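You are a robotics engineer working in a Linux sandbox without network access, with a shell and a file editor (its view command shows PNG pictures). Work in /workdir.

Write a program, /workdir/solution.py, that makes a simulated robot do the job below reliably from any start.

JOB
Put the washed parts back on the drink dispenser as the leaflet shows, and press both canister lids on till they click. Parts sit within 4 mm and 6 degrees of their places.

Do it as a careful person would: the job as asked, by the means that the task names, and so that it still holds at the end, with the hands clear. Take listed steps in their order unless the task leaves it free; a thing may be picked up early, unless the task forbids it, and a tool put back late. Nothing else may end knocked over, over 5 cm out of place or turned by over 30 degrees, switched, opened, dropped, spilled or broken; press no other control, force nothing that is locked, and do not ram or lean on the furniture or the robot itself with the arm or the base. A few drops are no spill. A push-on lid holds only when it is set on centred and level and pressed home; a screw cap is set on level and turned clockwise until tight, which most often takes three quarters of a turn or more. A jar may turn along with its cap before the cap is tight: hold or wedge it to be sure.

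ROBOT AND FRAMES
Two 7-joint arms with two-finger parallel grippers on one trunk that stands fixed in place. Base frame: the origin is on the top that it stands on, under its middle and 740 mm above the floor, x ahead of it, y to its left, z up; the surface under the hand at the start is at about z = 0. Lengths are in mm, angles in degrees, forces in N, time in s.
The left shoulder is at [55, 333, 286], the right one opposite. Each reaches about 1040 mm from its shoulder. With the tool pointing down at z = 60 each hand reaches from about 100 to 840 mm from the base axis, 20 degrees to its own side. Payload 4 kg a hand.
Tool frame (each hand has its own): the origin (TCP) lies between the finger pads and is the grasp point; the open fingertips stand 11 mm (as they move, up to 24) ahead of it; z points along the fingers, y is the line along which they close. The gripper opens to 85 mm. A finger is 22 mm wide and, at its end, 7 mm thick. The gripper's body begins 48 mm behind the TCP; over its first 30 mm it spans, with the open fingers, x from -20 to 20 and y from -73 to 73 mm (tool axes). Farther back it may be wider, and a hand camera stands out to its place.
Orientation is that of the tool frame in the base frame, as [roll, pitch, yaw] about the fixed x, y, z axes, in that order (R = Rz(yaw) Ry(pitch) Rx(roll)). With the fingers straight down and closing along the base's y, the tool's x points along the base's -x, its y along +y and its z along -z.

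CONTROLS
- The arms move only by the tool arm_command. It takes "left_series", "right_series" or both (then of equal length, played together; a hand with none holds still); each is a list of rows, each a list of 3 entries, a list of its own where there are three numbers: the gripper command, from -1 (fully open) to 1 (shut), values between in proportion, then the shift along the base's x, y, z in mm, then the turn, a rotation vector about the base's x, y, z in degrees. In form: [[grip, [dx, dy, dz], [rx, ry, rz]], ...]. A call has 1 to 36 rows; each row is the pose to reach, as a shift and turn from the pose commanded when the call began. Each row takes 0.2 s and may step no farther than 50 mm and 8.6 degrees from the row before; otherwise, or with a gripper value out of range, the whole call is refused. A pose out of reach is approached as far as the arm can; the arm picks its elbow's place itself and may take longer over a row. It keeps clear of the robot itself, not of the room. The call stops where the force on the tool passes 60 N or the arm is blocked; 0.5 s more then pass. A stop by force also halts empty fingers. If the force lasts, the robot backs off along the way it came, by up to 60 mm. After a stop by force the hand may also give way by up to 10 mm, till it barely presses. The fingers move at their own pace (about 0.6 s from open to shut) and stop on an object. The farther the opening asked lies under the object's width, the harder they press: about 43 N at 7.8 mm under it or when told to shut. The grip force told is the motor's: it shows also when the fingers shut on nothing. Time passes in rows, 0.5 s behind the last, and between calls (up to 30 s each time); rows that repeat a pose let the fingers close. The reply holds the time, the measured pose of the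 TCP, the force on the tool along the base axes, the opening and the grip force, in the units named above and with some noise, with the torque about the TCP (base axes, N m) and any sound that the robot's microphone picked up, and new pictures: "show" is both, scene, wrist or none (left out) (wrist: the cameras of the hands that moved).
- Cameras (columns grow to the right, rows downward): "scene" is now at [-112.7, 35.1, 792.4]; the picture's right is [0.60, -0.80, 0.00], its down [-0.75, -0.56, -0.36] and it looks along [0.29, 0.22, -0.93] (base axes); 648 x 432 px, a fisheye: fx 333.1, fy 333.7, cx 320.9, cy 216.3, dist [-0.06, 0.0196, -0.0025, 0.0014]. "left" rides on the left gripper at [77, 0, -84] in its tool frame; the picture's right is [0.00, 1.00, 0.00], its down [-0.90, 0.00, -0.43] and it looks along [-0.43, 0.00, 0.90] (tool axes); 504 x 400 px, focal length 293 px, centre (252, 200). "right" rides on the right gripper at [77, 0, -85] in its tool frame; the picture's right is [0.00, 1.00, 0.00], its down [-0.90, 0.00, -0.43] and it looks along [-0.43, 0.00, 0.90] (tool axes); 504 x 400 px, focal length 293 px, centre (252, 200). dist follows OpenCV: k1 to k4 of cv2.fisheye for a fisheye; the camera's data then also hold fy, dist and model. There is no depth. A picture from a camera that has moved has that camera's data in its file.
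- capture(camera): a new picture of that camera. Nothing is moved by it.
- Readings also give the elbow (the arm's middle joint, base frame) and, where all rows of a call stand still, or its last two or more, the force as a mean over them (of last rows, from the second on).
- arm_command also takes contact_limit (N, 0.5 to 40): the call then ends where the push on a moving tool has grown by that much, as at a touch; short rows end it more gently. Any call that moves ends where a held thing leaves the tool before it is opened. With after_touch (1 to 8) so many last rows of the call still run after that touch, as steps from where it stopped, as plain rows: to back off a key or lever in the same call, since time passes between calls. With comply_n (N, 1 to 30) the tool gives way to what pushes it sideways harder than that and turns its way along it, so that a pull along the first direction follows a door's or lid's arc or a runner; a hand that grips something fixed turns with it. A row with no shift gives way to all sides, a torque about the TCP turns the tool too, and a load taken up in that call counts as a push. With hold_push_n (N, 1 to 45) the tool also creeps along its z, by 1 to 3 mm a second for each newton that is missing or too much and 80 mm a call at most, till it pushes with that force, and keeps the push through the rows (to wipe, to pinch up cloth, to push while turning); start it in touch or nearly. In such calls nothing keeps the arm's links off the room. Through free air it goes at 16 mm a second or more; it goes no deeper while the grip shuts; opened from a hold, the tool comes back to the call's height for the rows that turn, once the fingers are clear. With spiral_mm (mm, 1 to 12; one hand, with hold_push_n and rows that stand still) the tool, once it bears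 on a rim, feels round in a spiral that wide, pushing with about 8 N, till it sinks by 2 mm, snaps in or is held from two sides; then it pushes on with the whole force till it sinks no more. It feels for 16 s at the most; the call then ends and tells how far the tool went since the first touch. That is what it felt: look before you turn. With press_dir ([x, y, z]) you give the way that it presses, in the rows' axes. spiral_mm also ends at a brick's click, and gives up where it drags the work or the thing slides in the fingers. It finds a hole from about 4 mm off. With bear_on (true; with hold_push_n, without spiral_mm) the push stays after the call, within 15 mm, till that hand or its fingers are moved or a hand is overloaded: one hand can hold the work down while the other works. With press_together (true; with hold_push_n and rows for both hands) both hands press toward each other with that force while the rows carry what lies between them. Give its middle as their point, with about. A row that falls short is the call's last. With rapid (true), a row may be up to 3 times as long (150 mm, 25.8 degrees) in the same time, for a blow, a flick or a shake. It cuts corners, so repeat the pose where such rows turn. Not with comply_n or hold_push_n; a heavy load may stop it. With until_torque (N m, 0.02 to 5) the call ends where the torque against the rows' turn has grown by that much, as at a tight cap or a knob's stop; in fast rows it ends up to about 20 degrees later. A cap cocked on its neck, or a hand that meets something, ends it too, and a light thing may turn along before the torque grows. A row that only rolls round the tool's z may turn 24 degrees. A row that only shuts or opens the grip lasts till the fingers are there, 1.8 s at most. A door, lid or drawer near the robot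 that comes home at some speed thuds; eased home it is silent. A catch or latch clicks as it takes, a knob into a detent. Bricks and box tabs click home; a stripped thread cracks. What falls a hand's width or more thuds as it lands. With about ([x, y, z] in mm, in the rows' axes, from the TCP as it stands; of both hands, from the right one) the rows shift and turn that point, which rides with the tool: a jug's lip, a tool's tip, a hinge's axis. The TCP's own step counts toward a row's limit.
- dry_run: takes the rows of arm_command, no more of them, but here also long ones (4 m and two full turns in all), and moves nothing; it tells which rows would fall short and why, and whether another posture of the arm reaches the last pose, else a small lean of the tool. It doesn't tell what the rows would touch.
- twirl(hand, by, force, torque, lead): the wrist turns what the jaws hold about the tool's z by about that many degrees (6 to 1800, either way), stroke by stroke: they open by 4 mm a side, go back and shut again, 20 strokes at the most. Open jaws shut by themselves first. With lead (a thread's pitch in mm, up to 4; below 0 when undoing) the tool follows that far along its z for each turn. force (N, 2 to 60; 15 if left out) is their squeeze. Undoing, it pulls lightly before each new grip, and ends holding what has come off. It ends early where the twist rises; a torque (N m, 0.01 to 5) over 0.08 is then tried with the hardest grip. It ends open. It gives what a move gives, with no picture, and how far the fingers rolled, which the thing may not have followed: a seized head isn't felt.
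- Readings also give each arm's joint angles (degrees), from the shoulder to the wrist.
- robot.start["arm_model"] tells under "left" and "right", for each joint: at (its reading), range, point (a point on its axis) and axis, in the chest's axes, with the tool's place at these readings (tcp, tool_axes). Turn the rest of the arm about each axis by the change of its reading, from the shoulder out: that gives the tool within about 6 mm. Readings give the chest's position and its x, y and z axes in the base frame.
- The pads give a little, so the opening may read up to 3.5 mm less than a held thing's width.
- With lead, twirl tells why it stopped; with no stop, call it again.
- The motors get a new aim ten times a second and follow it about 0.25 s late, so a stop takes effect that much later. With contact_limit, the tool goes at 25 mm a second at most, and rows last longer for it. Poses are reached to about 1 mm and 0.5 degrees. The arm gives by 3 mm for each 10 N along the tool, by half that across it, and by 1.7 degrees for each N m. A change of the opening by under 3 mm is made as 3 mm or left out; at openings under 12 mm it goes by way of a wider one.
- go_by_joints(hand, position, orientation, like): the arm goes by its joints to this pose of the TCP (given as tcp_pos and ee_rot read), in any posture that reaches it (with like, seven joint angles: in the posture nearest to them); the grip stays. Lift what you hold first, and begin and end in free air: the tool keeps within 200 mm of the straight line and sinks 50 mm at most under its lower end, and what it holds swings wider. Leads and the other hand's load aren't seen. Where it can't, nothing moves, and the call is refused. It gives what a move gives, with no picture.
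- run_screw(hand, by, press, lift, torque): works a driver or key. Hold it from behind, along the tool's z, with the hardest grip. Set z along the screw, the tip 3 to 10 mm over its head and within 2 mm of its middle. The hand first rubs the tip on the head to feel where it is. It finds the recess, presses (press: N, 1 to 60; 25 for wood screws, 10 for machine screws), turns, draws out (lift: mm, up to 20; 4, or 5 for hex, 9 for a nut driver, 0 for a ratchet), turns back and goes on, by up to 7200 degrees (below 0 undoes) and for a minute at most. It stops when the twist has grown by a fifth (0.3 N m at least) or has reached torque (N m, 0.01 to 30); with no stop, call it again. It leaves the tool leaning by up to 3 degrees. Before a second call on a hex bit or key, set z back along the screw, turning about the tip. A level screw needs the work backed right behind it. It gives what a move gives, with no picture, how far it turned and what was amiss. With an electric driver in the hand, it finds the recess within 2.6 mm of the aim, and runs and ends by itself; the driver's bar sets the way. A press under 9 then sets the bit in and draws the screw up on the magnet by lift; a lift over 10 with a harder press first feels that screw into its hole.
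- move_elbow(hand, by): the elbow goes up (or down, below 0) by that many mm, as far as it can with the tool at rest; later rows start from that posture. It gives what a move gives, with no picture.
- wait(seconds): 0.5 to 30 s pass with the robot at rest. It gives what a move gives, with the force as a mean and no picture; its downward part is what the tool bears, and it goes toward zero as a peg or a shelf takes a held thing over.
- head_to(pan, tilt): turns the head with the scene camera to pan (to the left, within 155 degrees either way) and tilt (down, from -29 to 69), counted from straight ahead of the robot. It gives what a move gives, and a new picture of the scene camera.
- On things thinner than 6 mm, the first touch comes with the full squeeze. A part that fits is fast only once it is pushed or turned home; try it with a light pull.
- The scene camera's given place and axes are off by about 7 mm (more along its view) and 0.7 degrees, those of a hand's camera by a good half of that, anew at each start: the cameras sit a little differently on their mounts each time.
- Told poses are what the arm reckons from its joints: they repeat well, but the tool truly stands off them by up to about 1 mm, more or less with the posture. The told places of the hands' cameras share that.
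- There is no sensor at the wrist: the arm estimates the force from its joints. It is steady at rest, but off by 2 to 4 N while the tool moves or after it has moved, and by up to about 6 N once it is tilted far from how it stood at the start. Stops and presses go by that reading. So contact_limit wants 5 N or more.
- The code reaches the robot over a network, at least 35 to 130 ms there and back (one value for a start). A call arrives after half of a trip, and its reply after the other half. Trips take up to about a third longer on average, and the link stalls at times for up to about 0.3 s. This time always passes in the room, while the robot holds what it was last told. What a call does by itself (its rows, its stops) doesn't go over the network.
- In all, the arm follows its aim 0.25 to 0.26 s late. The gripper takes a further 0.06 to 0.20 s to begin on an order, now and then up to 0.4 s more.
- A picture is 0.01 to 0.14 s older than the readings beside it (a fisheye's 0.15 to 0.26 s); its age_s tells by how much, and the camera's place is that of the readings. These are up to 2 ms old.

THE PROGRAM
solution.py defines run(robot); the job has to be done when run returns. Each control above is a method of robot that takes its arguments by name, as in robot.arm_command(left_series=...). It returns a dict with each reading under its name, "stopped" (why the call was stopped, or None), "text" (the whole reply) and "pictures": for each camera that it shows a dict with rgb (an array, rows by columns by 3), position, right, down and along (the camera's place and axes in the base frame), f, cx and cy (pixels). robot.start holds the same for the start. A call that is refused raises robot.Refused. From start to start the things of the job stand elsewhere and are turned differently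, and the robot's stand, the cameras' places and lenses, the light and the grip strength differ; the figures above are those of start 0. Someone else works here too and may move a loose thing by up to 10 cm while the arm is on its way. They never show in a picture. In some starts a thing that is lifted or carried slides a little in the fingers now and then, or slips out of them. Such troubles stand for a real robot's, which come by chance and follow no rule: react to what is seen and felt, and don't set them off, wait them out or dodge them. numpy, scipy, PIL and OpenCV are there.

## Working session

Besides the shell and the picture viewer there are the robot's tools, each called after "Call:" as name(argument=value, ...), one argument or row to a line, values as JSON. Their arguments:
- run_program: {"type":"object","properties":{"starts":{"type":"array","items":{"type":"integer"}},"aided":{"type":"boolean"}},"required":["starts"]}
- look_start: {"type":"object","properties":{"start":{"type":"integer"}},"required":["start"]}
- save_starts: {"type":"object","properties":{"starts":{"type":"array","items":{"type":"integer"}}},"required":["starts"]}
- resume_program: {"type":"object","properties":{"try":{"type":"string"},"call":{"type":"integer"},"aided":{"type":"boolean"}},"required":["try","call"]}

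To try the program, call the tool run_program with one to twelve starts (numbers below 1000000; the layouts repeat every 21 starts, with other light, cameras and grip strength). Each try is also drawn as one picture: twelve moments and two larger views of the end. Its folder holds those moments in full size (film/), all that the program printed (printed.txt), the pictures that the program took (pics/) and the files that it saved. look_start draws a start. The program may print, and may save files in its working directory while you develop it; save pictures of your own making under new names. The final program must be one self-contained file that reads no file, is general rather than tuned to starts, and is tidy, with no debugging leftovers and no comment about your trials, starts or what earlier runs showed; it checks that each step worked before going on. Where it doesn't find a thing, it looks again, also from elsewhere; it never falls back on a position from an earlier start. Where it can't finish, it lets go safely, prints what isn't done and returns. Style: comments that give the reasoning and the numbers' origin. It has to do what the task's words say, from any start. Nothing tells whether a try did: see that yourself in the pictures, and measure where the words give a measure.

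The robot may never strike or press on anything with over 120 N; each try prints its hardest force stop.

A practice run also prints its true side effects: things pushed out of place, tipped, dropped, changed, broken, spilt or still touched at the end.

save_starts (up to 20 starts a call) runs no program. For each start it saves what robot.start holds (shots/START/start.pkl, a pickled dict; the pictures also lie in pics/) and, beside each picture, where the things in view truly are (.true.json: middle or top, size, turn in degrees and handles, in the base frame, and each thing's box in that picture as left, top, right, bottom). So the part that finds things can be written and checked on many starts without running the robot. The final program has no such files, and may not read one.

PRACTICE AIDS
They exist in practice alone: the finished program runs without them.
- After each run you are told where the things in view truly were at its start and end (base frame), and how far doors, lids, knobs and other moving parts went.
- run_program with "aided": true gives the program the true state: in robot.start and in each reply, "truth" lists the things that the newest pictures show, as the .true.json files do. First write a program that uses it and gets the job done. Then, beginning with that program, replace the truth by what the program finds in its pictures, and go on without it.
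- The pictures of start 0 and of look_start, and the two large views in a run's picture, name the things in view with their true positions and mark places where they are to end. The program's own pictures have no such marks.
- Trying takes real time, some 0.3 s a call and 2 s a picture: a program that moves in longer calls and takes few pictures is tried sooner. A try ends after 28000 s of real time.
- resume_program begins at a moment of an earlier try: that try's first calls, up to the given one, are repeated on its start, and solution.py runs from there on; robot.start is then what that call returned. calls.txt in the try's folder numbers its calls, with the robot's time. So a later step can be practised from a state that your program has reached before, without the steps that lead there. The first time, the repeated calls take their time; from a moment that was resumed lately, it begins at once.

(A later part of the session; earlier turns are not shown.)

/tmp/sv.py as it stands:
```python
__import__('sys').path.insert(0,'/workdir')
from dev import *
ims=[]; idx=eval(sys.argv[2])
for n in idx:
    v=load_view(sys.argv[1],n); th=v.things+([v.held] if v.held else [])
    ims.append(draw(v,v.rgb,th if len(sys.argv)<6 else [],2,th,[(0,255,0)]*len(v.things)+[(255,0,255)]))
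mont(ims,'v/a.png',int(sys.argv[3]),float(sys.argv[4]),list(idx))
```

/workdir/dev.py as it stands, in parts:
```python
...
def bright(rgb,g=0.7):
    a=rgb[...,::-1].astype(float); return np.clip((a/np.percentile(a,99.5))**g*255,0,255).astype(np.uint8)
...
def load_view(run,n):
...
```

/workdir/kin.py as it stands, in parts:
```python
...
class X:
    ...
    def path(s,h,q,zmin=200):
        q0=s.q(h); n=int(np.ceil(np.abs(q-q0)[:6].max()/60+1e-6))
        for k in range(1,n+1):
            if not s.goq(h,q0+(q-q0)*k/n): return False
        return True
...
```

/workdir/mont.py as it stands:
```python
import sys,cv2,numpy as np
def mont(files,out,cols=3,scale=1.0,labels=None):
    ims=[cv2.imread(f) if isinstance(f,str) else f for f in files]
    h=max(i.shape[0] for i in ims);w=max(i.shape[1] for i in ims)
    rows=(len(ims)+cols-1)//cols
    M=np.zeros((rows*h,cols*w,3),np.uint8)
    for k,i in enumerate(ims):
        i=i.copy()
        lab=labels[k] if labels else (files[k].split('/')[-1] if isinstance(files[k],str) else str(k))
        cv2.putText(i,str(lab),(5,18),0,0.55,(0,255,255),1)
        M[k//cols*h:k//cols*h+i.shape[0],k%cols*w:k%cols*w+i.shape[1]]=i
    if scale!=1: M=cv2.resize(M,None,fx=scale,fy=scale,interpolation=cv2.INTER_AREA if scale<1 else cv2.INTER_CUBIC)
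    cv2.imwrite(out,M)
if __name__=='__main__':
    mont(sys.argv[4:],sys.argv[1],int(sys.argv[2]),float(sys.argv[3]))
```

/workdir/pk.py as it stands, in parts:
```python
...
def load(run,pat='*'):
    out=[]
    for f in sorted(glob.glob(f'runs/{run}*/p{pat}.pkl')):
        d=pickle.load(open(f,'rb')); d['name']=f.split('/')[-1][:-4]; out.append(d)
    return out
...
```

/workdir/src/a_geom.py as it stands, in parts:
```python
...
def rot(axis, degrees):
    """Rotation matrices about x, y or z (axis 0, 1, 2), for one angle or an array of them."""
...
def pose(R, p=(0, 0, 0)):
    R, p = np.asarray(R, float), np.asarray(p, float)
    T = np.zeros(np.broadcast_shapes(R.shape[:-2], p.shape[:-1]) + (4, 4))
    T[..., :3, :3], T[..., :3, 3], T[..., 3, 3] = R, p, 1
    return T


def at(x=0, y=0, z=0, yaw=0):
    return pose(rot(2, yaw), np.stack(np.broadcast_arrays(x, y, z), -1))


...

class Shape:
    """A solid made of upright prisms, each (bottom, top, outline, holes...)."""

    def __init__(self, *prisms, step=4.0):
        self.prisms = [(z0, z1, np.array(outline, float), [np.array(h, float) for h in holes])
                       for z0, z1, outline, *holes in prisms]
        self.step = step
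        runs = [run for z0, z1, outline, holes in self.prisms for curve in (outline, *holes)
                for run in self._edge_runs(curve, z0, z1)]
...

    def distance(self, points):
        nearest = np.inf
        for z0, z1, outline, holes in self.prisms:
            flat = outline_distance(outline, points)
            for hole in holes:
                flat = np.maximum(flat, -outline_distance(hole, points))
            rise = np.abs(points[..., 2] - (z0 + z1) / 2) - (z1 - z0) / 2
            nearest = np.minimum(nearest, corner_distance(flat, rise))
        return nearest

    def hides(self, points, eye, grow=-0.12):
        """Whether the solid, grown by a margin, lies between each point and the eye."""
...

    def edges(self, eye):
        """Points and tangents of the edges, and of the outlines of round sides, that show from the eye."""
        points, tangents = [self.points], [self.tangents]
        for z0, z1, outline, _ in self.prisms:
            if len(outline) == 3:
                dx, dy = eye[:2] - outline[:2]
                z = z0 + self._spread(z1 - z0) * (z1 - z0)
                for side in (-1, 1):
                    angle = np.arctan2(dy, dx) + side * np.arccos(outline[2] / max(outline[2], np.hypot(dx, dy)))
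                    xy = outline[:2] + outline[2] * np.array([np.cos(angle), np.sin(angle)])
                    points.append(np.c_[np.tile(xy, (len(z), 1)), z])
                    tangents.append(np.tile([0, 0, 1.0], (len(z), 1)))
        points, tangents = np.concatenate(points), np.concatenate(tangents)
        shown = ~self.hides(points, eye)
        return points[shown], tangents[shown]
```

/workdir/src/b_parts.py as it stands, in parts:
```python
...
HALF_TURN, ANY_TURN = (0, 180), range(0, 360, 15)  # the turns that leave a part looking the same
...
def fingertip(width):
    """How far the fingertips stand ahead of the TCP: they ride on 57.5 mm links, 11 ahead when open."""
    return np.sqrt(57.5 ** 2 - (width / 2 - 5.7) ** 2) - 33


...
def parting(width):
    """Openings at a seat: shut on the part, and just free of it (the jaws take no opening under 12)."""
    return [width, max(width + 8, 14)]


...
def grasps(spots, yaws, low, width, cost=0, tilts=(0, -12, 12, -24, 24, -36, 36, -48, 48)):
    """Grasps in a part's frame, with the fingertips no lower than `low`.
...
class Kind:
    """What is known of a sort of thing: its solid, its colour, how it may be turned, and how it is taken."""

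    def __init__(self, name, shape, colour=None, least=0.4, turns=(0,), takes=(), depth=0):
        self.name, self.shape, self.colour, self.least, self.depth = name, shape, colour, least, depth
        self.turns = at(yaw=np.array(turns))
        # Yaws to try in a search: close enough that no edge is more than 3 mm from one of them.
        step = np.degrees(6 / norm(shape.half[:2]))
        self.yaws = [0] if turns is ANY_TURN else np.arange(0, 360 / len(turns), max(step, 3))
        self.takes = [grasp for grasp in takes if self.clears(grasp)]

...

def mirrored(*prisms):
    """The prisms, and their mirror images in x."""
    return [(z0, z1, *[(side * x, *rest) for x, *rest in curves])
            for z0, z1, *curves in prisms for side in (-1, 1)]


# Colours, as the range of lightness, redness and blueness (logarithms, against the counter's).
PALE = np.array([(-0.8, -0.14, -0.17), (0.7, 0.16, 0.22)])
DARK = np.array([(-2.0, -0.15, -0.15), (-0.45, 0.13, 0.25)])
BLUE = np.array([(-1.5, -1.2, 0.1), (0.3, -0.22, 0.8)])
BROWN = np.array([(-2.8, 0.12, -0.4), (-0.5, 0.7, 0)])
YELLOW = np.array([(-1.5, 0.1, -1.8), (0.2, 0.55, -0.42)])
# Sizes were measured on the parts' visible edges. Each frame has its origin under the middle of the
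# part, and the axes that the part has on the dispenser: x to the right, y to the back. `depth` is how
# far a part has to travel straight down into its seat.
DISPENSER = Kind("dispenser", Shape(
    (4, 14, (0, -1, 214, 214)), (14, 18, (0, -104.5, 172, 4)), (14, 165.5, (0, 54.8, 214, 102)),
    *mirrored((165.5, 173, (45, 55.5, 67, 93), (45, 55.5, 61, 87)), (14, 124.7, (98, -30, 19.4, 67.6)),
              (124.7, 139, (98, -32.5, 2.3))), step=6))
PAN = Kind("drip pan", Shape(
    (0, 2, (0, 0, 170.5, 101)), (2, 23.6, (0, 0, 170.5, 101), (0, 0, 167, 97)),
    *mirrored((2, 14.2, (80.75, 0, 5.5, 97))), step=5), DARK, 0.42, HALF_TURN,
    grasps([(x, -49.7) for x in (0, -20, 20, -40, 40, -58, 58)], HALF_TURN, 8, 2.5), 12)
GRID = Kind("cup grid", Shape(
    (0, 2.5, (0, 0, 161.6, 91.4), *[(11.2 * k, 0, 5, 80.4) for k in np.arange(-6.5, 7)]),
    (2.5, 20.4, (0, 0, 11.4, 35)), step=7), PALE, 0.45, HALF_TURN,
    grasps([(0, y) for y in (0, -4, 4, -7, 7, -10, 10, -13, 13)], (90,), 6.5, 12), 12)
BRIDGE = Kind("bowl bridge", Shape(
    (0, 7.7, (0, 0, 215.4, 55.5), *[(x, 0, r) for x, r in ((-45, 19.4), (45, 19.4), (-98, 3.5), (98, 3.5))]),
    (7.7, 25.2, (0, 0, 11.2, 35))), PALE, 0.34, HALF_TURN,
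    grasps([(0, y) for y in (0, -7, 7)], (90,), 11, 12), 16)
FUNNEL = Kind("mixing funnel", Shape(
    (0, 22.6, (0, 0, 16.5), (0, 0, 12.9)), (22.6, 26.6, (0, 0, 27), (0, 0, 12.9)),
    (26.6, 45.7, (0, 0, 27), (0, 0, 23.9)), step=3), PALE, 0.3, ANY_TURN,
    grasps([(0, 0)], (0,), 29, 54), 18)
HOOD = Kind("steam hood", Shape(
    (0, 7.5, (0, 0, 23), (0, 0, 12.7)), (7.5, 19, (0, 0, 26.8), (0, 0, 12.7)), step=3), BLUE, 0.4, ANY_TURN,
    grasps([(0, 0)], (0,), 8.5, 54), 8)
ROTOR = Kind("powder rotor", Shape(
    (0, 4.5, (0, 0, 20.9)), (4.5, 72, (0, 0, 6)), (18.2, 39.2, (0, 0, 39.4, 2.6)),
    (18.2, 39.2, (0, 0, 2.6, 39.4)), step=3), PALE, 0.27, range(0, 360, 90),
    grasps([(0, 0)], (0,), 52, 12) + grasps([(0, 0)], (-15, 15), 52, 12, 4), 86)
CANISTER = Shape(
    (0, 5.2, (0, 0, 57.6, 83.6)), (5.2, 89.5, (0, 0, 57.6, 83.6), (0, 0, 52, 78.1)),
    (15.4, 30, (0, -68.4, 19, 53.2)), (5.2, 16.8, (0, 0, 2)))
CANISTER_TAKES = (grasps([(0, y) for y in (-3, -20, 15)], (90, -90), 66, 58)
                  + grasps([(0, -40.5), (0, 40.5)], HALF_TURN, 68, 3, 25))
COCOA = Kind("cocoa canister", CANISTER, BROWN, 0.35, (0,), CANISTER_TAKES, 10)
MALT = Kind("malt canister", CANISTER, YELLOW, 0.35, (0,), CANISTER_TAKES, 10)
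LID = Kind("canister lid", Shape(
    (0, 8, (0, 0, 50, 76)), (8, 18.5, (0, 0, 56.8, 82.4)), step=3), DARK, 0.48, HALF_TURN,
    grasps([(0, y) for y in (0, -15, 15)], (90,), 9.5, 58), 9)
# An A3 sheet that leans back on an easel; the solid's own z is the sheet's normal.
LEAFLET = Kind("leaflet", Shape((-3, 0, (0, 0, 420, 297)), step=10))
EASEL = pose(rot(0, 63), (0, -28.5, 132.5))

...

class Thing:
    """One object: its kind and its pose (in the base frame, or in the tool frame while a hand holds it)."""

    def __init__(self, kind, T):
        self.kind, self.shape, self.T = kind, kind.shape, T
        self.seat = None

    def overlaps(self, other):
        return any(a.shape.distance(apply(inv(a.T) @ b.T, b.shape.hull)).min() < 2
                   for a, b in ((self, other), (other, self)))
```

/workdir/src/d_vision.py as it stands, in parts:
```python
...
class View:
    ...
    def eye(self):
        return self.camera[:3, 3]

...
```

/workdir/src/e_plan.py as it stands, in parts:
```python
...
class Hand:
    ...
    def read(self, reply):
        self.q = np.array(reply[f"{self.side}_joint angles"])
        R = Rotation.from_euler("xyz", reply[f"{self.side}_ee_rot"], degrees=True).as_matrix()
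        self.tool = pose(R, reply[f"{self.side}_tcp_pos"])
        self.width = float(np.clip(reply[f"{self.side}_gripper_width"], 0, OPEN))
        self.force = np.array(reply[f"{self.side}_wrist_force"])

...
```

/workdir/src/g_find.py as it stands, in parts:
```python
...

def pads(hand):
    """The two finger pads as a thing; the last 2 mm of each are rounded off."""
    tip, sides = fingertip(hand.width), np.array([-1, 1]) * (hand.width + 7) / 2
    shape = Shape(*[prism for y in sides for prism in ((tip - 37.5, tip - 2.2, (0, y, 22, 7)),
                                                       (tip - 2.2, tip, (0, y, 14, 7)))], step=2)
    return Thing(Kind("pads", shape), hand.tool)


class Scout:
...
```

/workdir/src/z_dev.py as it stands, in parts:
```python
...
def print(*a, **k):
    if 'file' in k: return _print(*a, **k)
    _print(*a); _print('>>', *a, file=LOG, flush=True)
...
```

View /workdir/v/a.png

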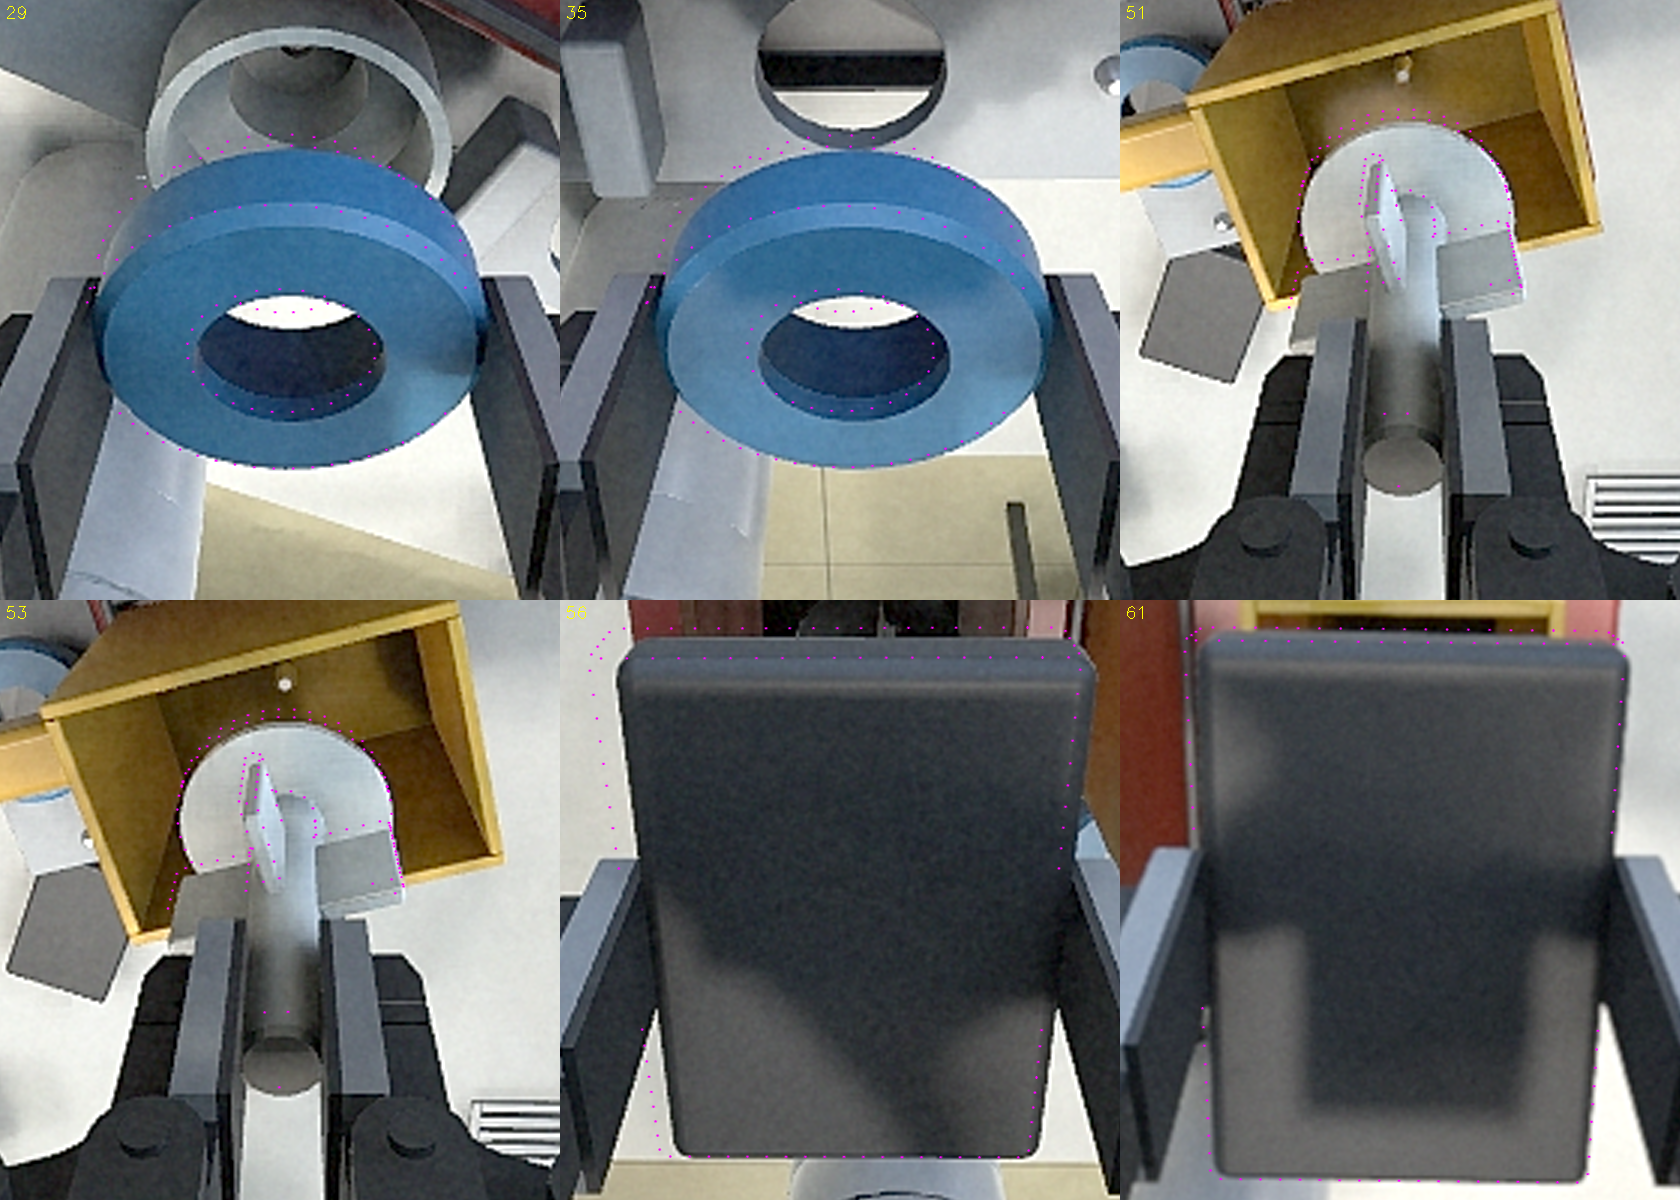

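```bash
cd /workdir; cat dims.json | head -c 1500; echo; python3 - <<'E'
import pickle,glob
d=pickle.load(open('/workdir/runs/012_start0/v064.pkl','rb'))
for t in d['truth']: print({k:v for k,v in t.items() if k!='box'})
E
python3 /tmp/t5.py 0 4 0 5; python3 /tmp/sv.py 012 "[12,17,18,23,38,39,48,55,59]" 3 .55 x
```

```text
{"drink dispenser": {"bz": 13.74807963155334, "bb": 105.7225140847954, "bf": -107.49610785210777, "w": 213.9964282513619, "w2": 213.73828545552666, "lz": 14.738701224059552, "ly": -105.63913596822213, "lw": 172.47849972679055, "ld": 3.799423416607418, "top": 165.73253361181986, "face": 3.829429611325148, "fz": 172.89151916300366, "fx": 44.995030746482406, "fy": 54.00159770202531, "fw": 67.03076850646892, "fd": 96.01168294761929, "iw": 60.76118760058131, "id": 90.50154627310323, "cz": 124.53742489064342, "co": 107.60714034107849, "ci": 88.42543064428942, "cf": -63.7787009699177, "pz": 139.30872681520574, "px": 97.9253280113618, "py": -32.45228144801909, "pr": 1.7375258854766096}, "drip pan": {"fl": 1.7285956477979685, "w": 169.7810386390359, "d": 100.59286124204935, "h": 23.585301674085716, "iw": 167, "id": 97, "l0": 2.5, "l1": 14.101479116215044, "li": 78.06953292262466, "ld": 94}, "cup grid": {"t": 1.4179746860818565, "w": 161.57586371037115, "d": 91.17505789008493, "pitch": 11.28959703133625, "sw": 3.22312571991617, "sd": 80.44952481753911, "h": 20.016027425088545, "tw": 13.91673306271312, "td": 34.92377269865271}, "bowl bridge": {"t": 7.624516826387288, "w": 215.33287453920477, "d": 55.488169352934634, "hx": 44.93047290746909, "hr": 19.365955069976742, "px": 98.20051157580765, "pr": 3.4951310883163864, "h": 24.78688331265029, "tw": 10.876529399302662, "td": 34.42236535379738}, "mixing funnel": {"z1": 22.655081586129576, "r1": 16.078522892124592, "i1":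 12.894187030469215, "
{'name': 'drip pan', 'centre': [218.0, 299.0, 24.0], 'size': [172.0, 102.0, 24.0], 'yaw': -90.0, 'tilt': 0, 'foot_top_z': [12.0, 36.0]}
{'name': 'cup grid', 'centre': [376.0, -175.0, 11.0], 'size': [162.0, 92.0, 21.0], 'yaw': -105.0, 'tilt': 0, 'foot_top_z': [0.0, 21.0]}
{'name': 'bowl bridge', 'centre': [237.0, 299.0, 138.0], 'size': [216.0, 56.0, 26.0], 'yaw': 90.0, 'tilt': 0, 'foot_top_z': [125.0, 151.0]}
{'name': 'mixing funnel', 'centre': [235.0, 343.0, 136.0], 'size': [54.0, 54.0, 46.0], 'yaw': -80.0, 'tilt': 0, 'foot_top_z': [113.0, 159.0]}
{'name': 'steam hood', 'centre': [235.0, 252.0, 143.0], 'size': [54.0, 54.0, 20.0], 'yaw': -134.0, 'tilt': 5, 'foot_top_z': [130.0, 155.0]}
{'name': 'cocoa canister', 'centre': [299.0, 344.0, 210.0], 'size': [58.0, 138.0, 90.0], 'yaw': -90.0, 'tilt': 0, 'foot_top_z': [165.0, 255.0]}
{'name': 'powder rotor', 'centre': [324.0, 253.0, 207.0], 'size': [42.0, 42.0, 73.0], 'yaw': -90.0, 'tilt': 0, 'foot_top_z': [170.0, 243.0]}
{'name': 'mixing funnel', 'centre': [121.0, 616.0, 23.0], 'size': [54.0, 54.0, 46.0], 'yaw': -30.0, 'tilt': 0, 'foot_top_z': [0.0, 46.0]}
{'name': 'steam hood', 'centre': [236.0, 341.0, 161.0], 'size': [54.0, 54.0, 20.0], 'yaw': -123.0, 'tilt': 0, 'foot_top_z': [151.0, 171.0]}
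{'name': 'malt canister', 'centre': [297.0, 254.0, 210.0], 'size': [58.0, 138.0, 90.0], 'yaw': -90.0, 'tilt': 0, 'foot_top_z': [165.0, 255.0]}
{'name': 'powder rotor', 'centre': [326.0, 345.0, 207.0], 'size': [42.0, 42.0, 73.0], 'yaw': 178.0, 'tilt': 0, 'foot_top_z': [170.0, 243.0]}
{'name': 'canister lid', 'centre': [324.0, 254.0, 258.0], 'size': [58.0, 84.0, 19.0], 'yaw': -89.0, 'tilt': 0, 'foot_top_z': [248.0, 267.0]}
{'name': 'canister lid', 'centre': [326.0, 347.0, 262.0], 'size': [58.0, 84.0, 19.0], 'yaw': 87.0, 'tilt': 8, 'foot_top_z': [248.0, 275.0]}
{'name': 'drink dispenser', 'centre': [270.0, 300.0, 87.0], 'size': [216.0, 218.0, 173.0], 'yaw': -90.0, 'tilt': 0, 'foot_top_z': [0.0, 173.0]}
{'name': 'leaflet', 'centre': [625.0, 37.0, 133.0], 'size': [420.0, 193.0, 265.0], 'yaw': -96.0, 'tilt': 0, 'foot_top_z': [0.0, 265.0]}
put [237.5 255.  116. ]
[ 3.8  0.  52.1] [-0.4  0.  -0.9] [  75.   35.   80.  125.  -25.   75. -142.] [  3.3  40.  145.9] 6
[-3.8  0.  52.1] [ 0.4  0.  -0.9] [ 75.  35.  80. 125. -25.  75.  38.] [  3.3  40.  145.9] 6
[ 2.   0.  51.3] [-0.2  0.  -1. ] [  90.   16.   80.  133.  -14.   56. -150.] [  2.9  40.  145.5] 10
[-2.   0.  51.3] [ 0.2  0.  -1. ] [ 90.  16.  80. 133. -14.  56.  30.] [  2.9  40.  145.5] 6
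[ 0.   0.  49.4] [ 0.  0. -1.] [ 22.  -3.   0. 140.   0.  43. 128.] [  2.  40. 145.] 6
take [121. 616.   0.]
[-5.5  0.  52. ] [ 0.6  0.  -0.8] [-148.   79.  -80.  116.   49.   64. -103.] [40.  40.  30.1] 11
[ 5.5  0.  52. ] [-0.6  0.  -0.8] [-101.   60.  -50.  100.   39.   81.  152.] [40.  40.  30.1] 11
[-7.   0.  50.8] [ 0.7  0.  -0.7] [-105.   59.  -25.   92.    5.   78.  -26.] [40.  40.  30.1] 11
[ 7.   0.  50.8] [-0.7  0.  -0.7] [ -63.   55.    0.   94.   14.   78. -170.] [39.3 40.  30.1] 11
[ 3.8  0.  52.1] [-0.4  0.  -0.9] [-113.   40.  -25.  119.   -1.   41.  136.] [40.  40.  29.9] 11
```

View /workdir/v/a.png

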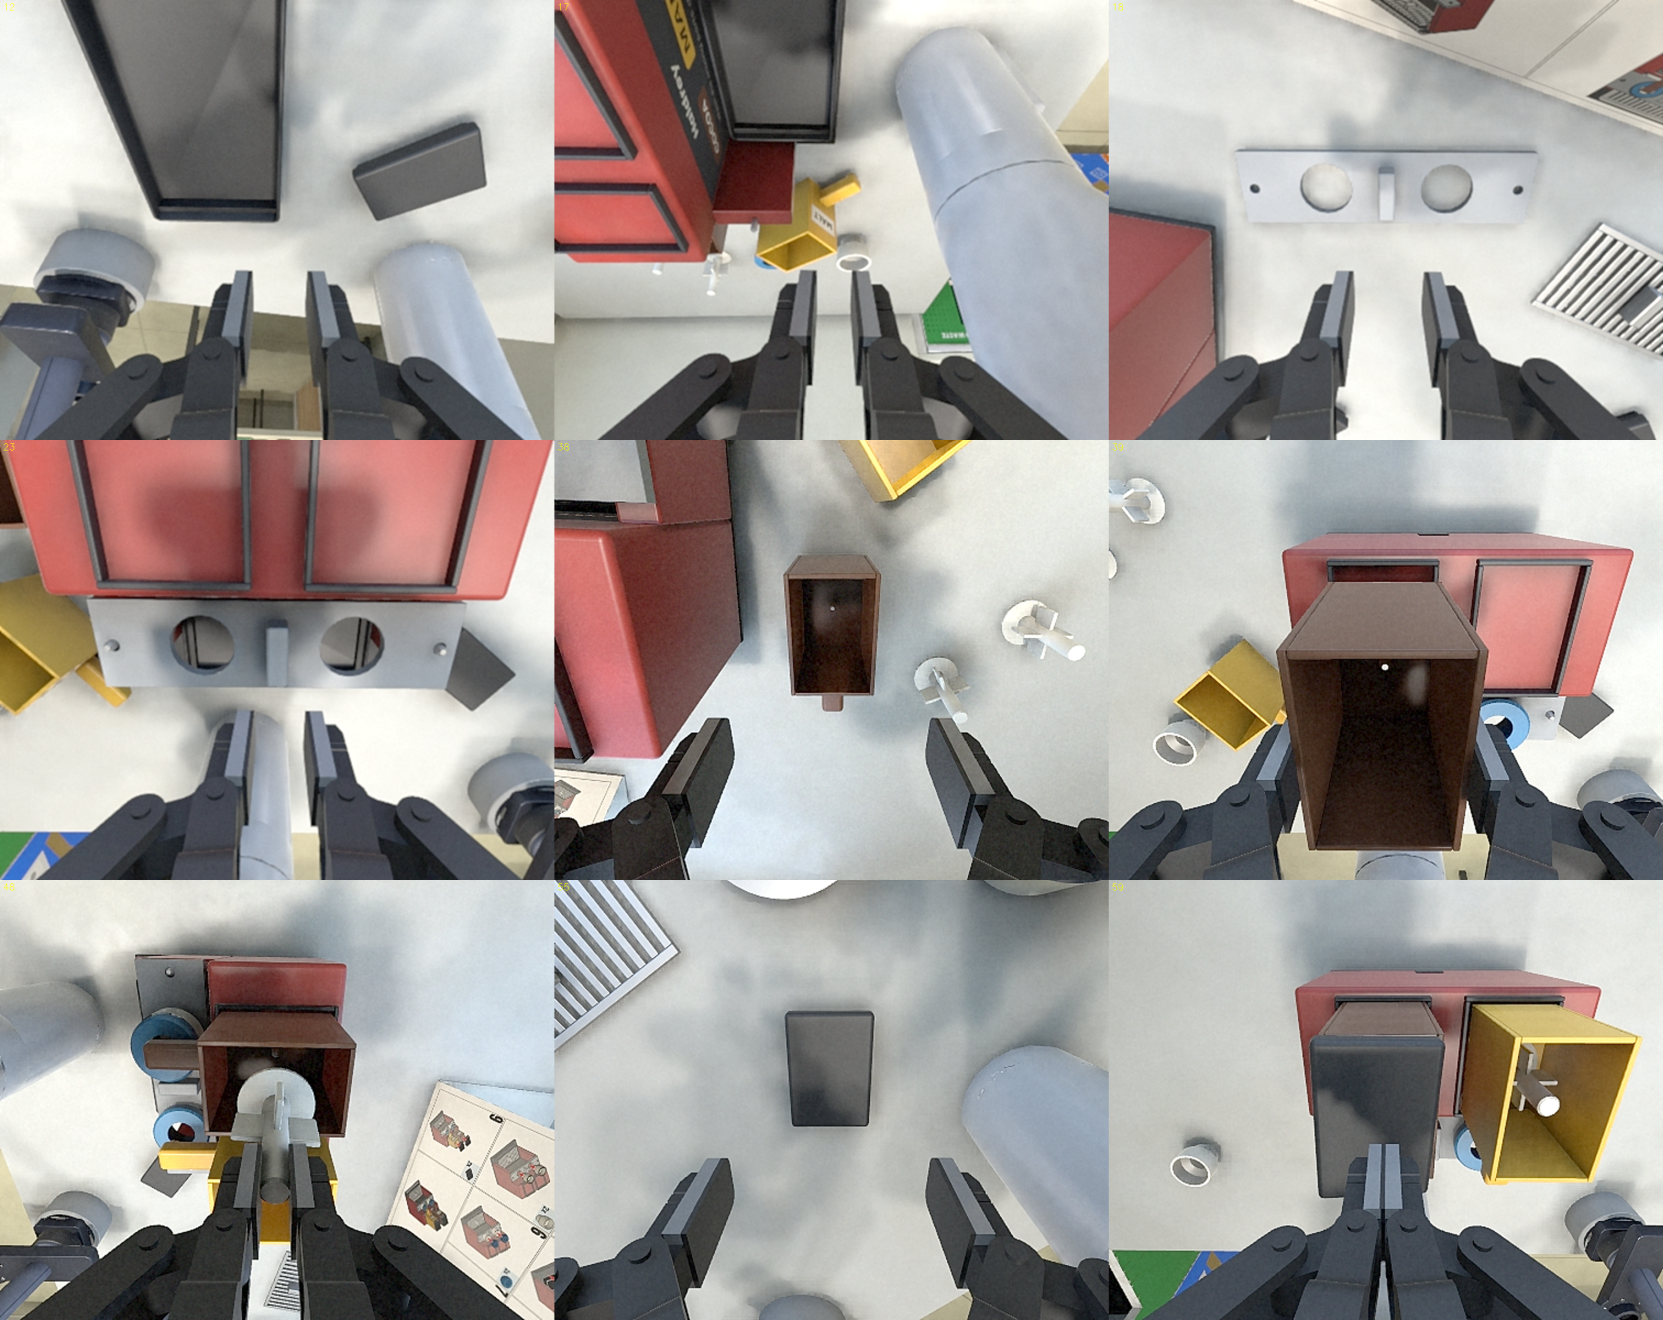

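```bash
cd /workdir; python3 - <<'E'
s=open('src/a_geom.py').read()
i=s.index('class Shape:'); j=s.index('    def distance(self, points):')
s=s[:i]+'''Prism = namedtuple("Prism", "bottom top outline holes rounding", defaults=((), 0))


class Shape:
    """A solid made of upright prisms; these may have holes, and their outer edges may be rounded."""

    def __init__(self, *prisms, step=4.0):
        self.prisms = [Prism(z0, z1, np.array(outline, float), [np.array(hole, float) for hole in holes], rounding)
                       for z0, z1, outline, holes, rounding in itertools.starmap(Prism, prisms)]
        self.step = step
        runs = [run for z0, z1, outline, holes, rounding in self.prisms for curve in (outline, *holes)
                for run in self._edge_runs(curve, z0, z1, rounding * (curve is outline))]
        points, tangents, rounding = (np.concatenate(part) for part in zip(*runs))
        # A true edge has solid in one or three of the four quadrants round it; seams have two or four.
        u = np.where(np.abs(tangents[:, 2:]) > 0.5, [1.0, 0, 0], [0, 0, 1.0])
        quadrants = np.array([(a * u, b * np.cross(tangents, u)) for a in (-1, 1) for b in (-1, 1)])
        solid = self.distance(points + 0.2 * quadrants.sum(1)) < 0
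        true = solid.sum(0) % 2 == 1
        self.points, self.tangents = points[true], tangents[true]
        self.rounding = (rounding * (solid.sum(0) == 1))[true, None]
        self.faces = -quadrants[solid.argmax(0), :, np.arange(len(points))][true]  # outward normals
        low, high = self.points.min(0), self.points.max(0)
        self.middle, self.half = (low + high) / 2, (high - low) / 2
        # A thinned set of the edge points stands for the part in collision checks.
        self.hull = self.points[np.unique(np.round(self.points / 16), axis=0, return_index=True)[1]]

    def _spread(self, length, trim=0, least=1):
        """Even shares of a length, with its ends left out."""
        count = max(least, round(length / self.step))
        return (trim + (np.arange(count) + 0.5) / count * (length - 2 * trim)) / length

    def _edge_runs(self, curve, z0, z1, rounding):
        if len(curve) == 3:
            turn = rot(2, 360 * self._spread(2 * np.pi * curve[2], least=10))
            return [(turn[..., 0] * curve[2] + [*curve[:2], z], turn[..., 1], np.full(len(turn), rounding))
                    for z in (z0, z1)]
        corners = curve[:2] + np.array([[-1, -1], [1, -1], [1, 1], [-1, 1]]) * curve[2:] / 2
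        runs = []
        for a, b in zip(corners, np.roll(corners, 1, 0)):
            for start, end in (((*a, z0), (*b, z0)), ((*a, z1), (*b, z1)), ((*a, z0), (*a, z1))):
                way = np.subtract(end, start)
                along = self._spread(norm(way), min(rounding, norm(way) / 2))[:, None]
                runs.append((start + along * way, np.ones_like(along) * way / norm(way), np.full(len(along), rounding)))
        return runs

'''+s[j:]
s=s.replace('for z0, z1, outline, holes in self.prisms:','for z0, z1, outline, holes, _ in self.prisms:')
i=s.index('    def edges(self, eye):')
s=s[:i]+'''    def edges(self, eye):
        """Points and tangents of the edges, and of the outlines of round sides, that show from the eye.

        A rounded edge shows where the line of sight grazes it. Seen from the front it is only a soft
        change of shade, so its tangents are made short, which makes them count for less.
        """
        facing = (self.faces * (eye - self.points)[:, None]).sum(2)
        soft = (facing > 0).all(1, keepdims=True)
        normal = (np.where(soft, 1, np.abs(facing[:, ::-1]) + 1e-9)[..., None] * self.faces).sum(1)
        inward = self.rounding * (normal / norm(normal, axis=1, keepdims=True) - self.faces.sum(1))
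        points, tangents = [self.points], [self.tangents / (1 + soft * self.rounding)]
        for z0, z1, outline, _, rounding in self.prisms:
            if len(outline) == 3:
                dx, dy = eye[:2] - outline[:2]
                z = z0 + self._spread(z1 - z0, rounding) * (z1 - z0)
                for side in (-1, 1):
                    angle = np.arctan2(dy, dx) + side * np.arccos(outline[2] / max(outline[2], np.hypot(dx, dy)))
                    xy = outline[:2] + outline[2] * np.array([np.cos(angle), np.sin(angle)])
                    points.append(np.c_[np.tile(xy, (len(z), 1)), z])
                    tangents.append(np.tile([0, 0, 1.0], (len(z), 1)))
        points, tangents = np.concatenate(points), np.concatenate(tangents)
        shown = ~self.hides(points, eye)
        points[:len(inward)] += inward
        return points[shown], tangents[shown]


'''
open('src/a_geom.py','w').write(s)

s=open('src/b_parts.py').read()
i=s.index('def mirrored('); j=s.index('# Colours, as')
s=s[:i]+'''def mirrored(*prisms):
    """The prisms, and their mirror images in x."""
    return [Prism(z0, z1, (side * outline[0], *outline[1:]), [(side * x, *rest) for x, *rest in holes], rounding)
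            for z0, z1, outline, holes, rounding in itertools.starmap(Prism, prisms) for side in (-1, 1)]


'''+s[j:]
i=s.index('DISPENSER = Kind('); j=s.index('class Thing:')
s=s[:i]+'''DISPENSER = Kind("dispenser", Shape(
    (0, 12, (0, -1, 216, 216), (), 2.5), (12, 18, (0, -105, 174, 4), (), 0.8), (12, 165, (0, 55, 216, 104), (), 4),
    *mirrored((165, 173, (45, 55.5, 67, 93), [(45, 55.5, 61, 87)], 0.6), (12, 125, (98, -30.5, 20, 67), (), 1.5),
              (125, 139, (98, -32.5, 2.3))), step=6))
PAN = Kind("drip pan", Shape(
    (0, 2, (0, 0, 172, 102), (), 2.5), (2, 24, (0, 0, 172, 102), [(0, 0, 167, 97)], 1),
    *mirrored((2, 14, (80.75, 0, 5.5, 97))), step=5), DARK, 0.42, HALF_TURN,
    grasps([(x, -49.7) for x in (0, -20, 20, -40, 40, -58, 58)], HALF_TURN, 8, 2.5), (120, 12))
GRID = Kind("cup grid", Shape(
    (0, 2.5, (0, 0, 162, 92), [(11.2 * k, 0, 5, 80.4) for k in np.arange(-6.5, 7)]),
    (2.5, 21, (0, 0, 12, 36), (), 2), step=7), PALE, 0.45, HALF_TURN,
    grasps([(0, y) for y in (0, -4, 4, -7, 7, -10, 10, -13, 13)], (90,), 6.5, 12), (16,))
BRIDGE = Kind("bowl bridge", Shape(
    (0, 8, (0, 0, 216, 56), [(x, 0, r) for x, r in ((-45, 19.4), (45, 19.4), (-98, 3.5), (98, 3.5))], 0.8),
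    (8, 26, (0, 0, 12, 36), (), 2)), PALE, 0.34, HALF_TURN,
    grasps([(0, y) for y in (0, -7, 7)], (90,), 11, 12), (20,))
FUNNEL = Kind("mixing funnel", Shape(
    (0, 20, (0, 0, 17), [(0, 0, 12.9)], 1), (20, 26.6, (0, 0, 27), [(0, 0, 12.9)], 3),
    (26.6, 46, (0, 0, 27), [(0, 0, 24)]), step=3), PALE, 0.3, ANY_TURN,
    grasps([(0, 0)], (0,), 29, 54), (25,))
HOOD = Kind("steam hood", Shape(
    (0, 8, (0, 0, 23), [(0, 0, 12.7)]), (8, 18, (0, 0, 27), [(0, 0, 13)]), (19.6, 20, (0, 0, 25.2), [(0, 0, 13)]),
    step=3), BLUE, 0.4, ANY_TURN,
    grasps([(0, 0)], (0,), 9, 54), (13,))
ROTOR = Kind("powder rotor", Shape(
    (0, 4.5, (0, 0, 21)), (4.5, 73, (0, 0, 6)), (18.2, 39.2, (0, 0, 40, 3), (), 0.6),
    (18.2, 39.2, (0, 0, 3, 40), (), 0.6), step=3), PALE, 0.27, range(0, 360, 90),
    grasps([(0, 0)], (0,), 52, 12) + grasps([(0, 0)], (-15, 15), 52, 12, 4), (90, 17))
CANISTER = Shape(
    (0, 5, (0, 0, 58, 84), (), 0.6), (5, 90, (0, 0, 58, 84), [(0, 0, 52, 78)], 0.6),
    (15, 30, (0, -69, 20, 54), (), 2), (5, 17, (0, 0, 2)))
CANISTER_TAKES = (grasps([(0, y) for y in (-3, -20, 15)], (90, -90), 66, 58)
                  + grasps([(0, -40.5), (0, 40.5)], HALF_TURN, 68, 3, 25))
COCOA = Kind("cocoa canister", CANISTER, BROWN, 0.35, (0,), CANISTER_TAKES, (13,))
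MALT = Kind("malt canister", CANISTER, YELLOW, 0.35, (0,), CANISTER_TAKES, (13,))
LID = Kind("canister lid", Shape(
    (0, 7, (0, 0, 50, 76)), (7, 19, (0, 0, 58, 84), (), 2.5), step=3), DARK, 0.48, HALF_TURN,
    grasps([(0, y) for y in (0, -15, 15)], (90,), 9, 58), (12,))
# An A3 sheet that leans back on an easel; the solid's own z is the sheet's normal.
LEAFLET = Kind("leaflet", Shape((-3, 0, (0, 0, 420, 297)), step=10))
EASEL = pose(rot(0, 63), (0, -28.5, 132.5))

# The leaflet's steps: each part with its seat in the dispenser's frame.
STEPS = [(PAN, at(0, -50, 12)), (GRID, at(0, -50, 26)), (BRIDGE, at(0, -32.5, 125)),
         (FUNNEL, at(-45, -32.5, 113)), (FUNNEL, at(45, -32.5, 113)),
         (HOOD, at(-45, -32.5, 151)), (HOOD, at(45, -32.5, 151)),
         (COCOA, at(-45, 55.5, 165)), (MALT, at(45, 55.5, 165)),
         (ROTOR, at(-45, 55.5, 170)), (ROTOR, at(45, 55.5, 170)),
         (LID, at(-45, 55.5, 248)), (LID, at(45, 55.5, 248))]
RESTS_ON = {GRID: [PAN], FUNNEL: [BRIDGE], HOOD: [FUNNEL], ROTOR: [COCOA, MALT], LID: [COCOA, MALT]}


'''+s[j:]
s=s.replace('takes=(), depth=0):','takes=(), stages=()):').replace('self.least, self.depth = name, shape, colour, least, depth','self.least, self.stages = name, shape, colour, least, stages')
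s=s.replace('''`depth` is how
# far a part has to travel straight down into its seat.''','''`stages` are the
# heights over its seat at which a part is about to enter something narrow, and is measured again.''')
s=s.replace('return [width, max(width + 8, 14)]','return [width, max(width + 6, 14)]')
s+='''def pads(hand):
    """The two finger pads as a thing."""
    tip = fingertip(hand.width)
    boxes = [(tip - 37.5, tip, (0, side * (hand.width + 7) / 2, 22, 7), (), 0) for side in (-1, 1)]
    return Thing(Kind("pads", Shape(*boxes, step=2)), hand.tool)


'''
open('src/b_parts.py','w').write(s)
E
python3 - <<'E'
import sys; sys.path.insert(0,'/workdir')
from dev import *
st=pickle.load(open('/workdir/shots/3/start.pkl','rb')); rgb=st['pictures']['left']['rgb']
v=load_view('012',18)
a=cv2.resize(bright(rgb,.5)[220:400,0:200],None,fx=4,fy=4,interpolation=cv2.INTER_CUBIC); b=cv2.resize(bright(v.rgb,.5)[220:400,150:350],None,fx=4,fy=4,interpolation=cv2.INTER_CUBIC)
mont([a,b],'/workdir/v/a.png',2,1)
E
```

```text
(no output)
```

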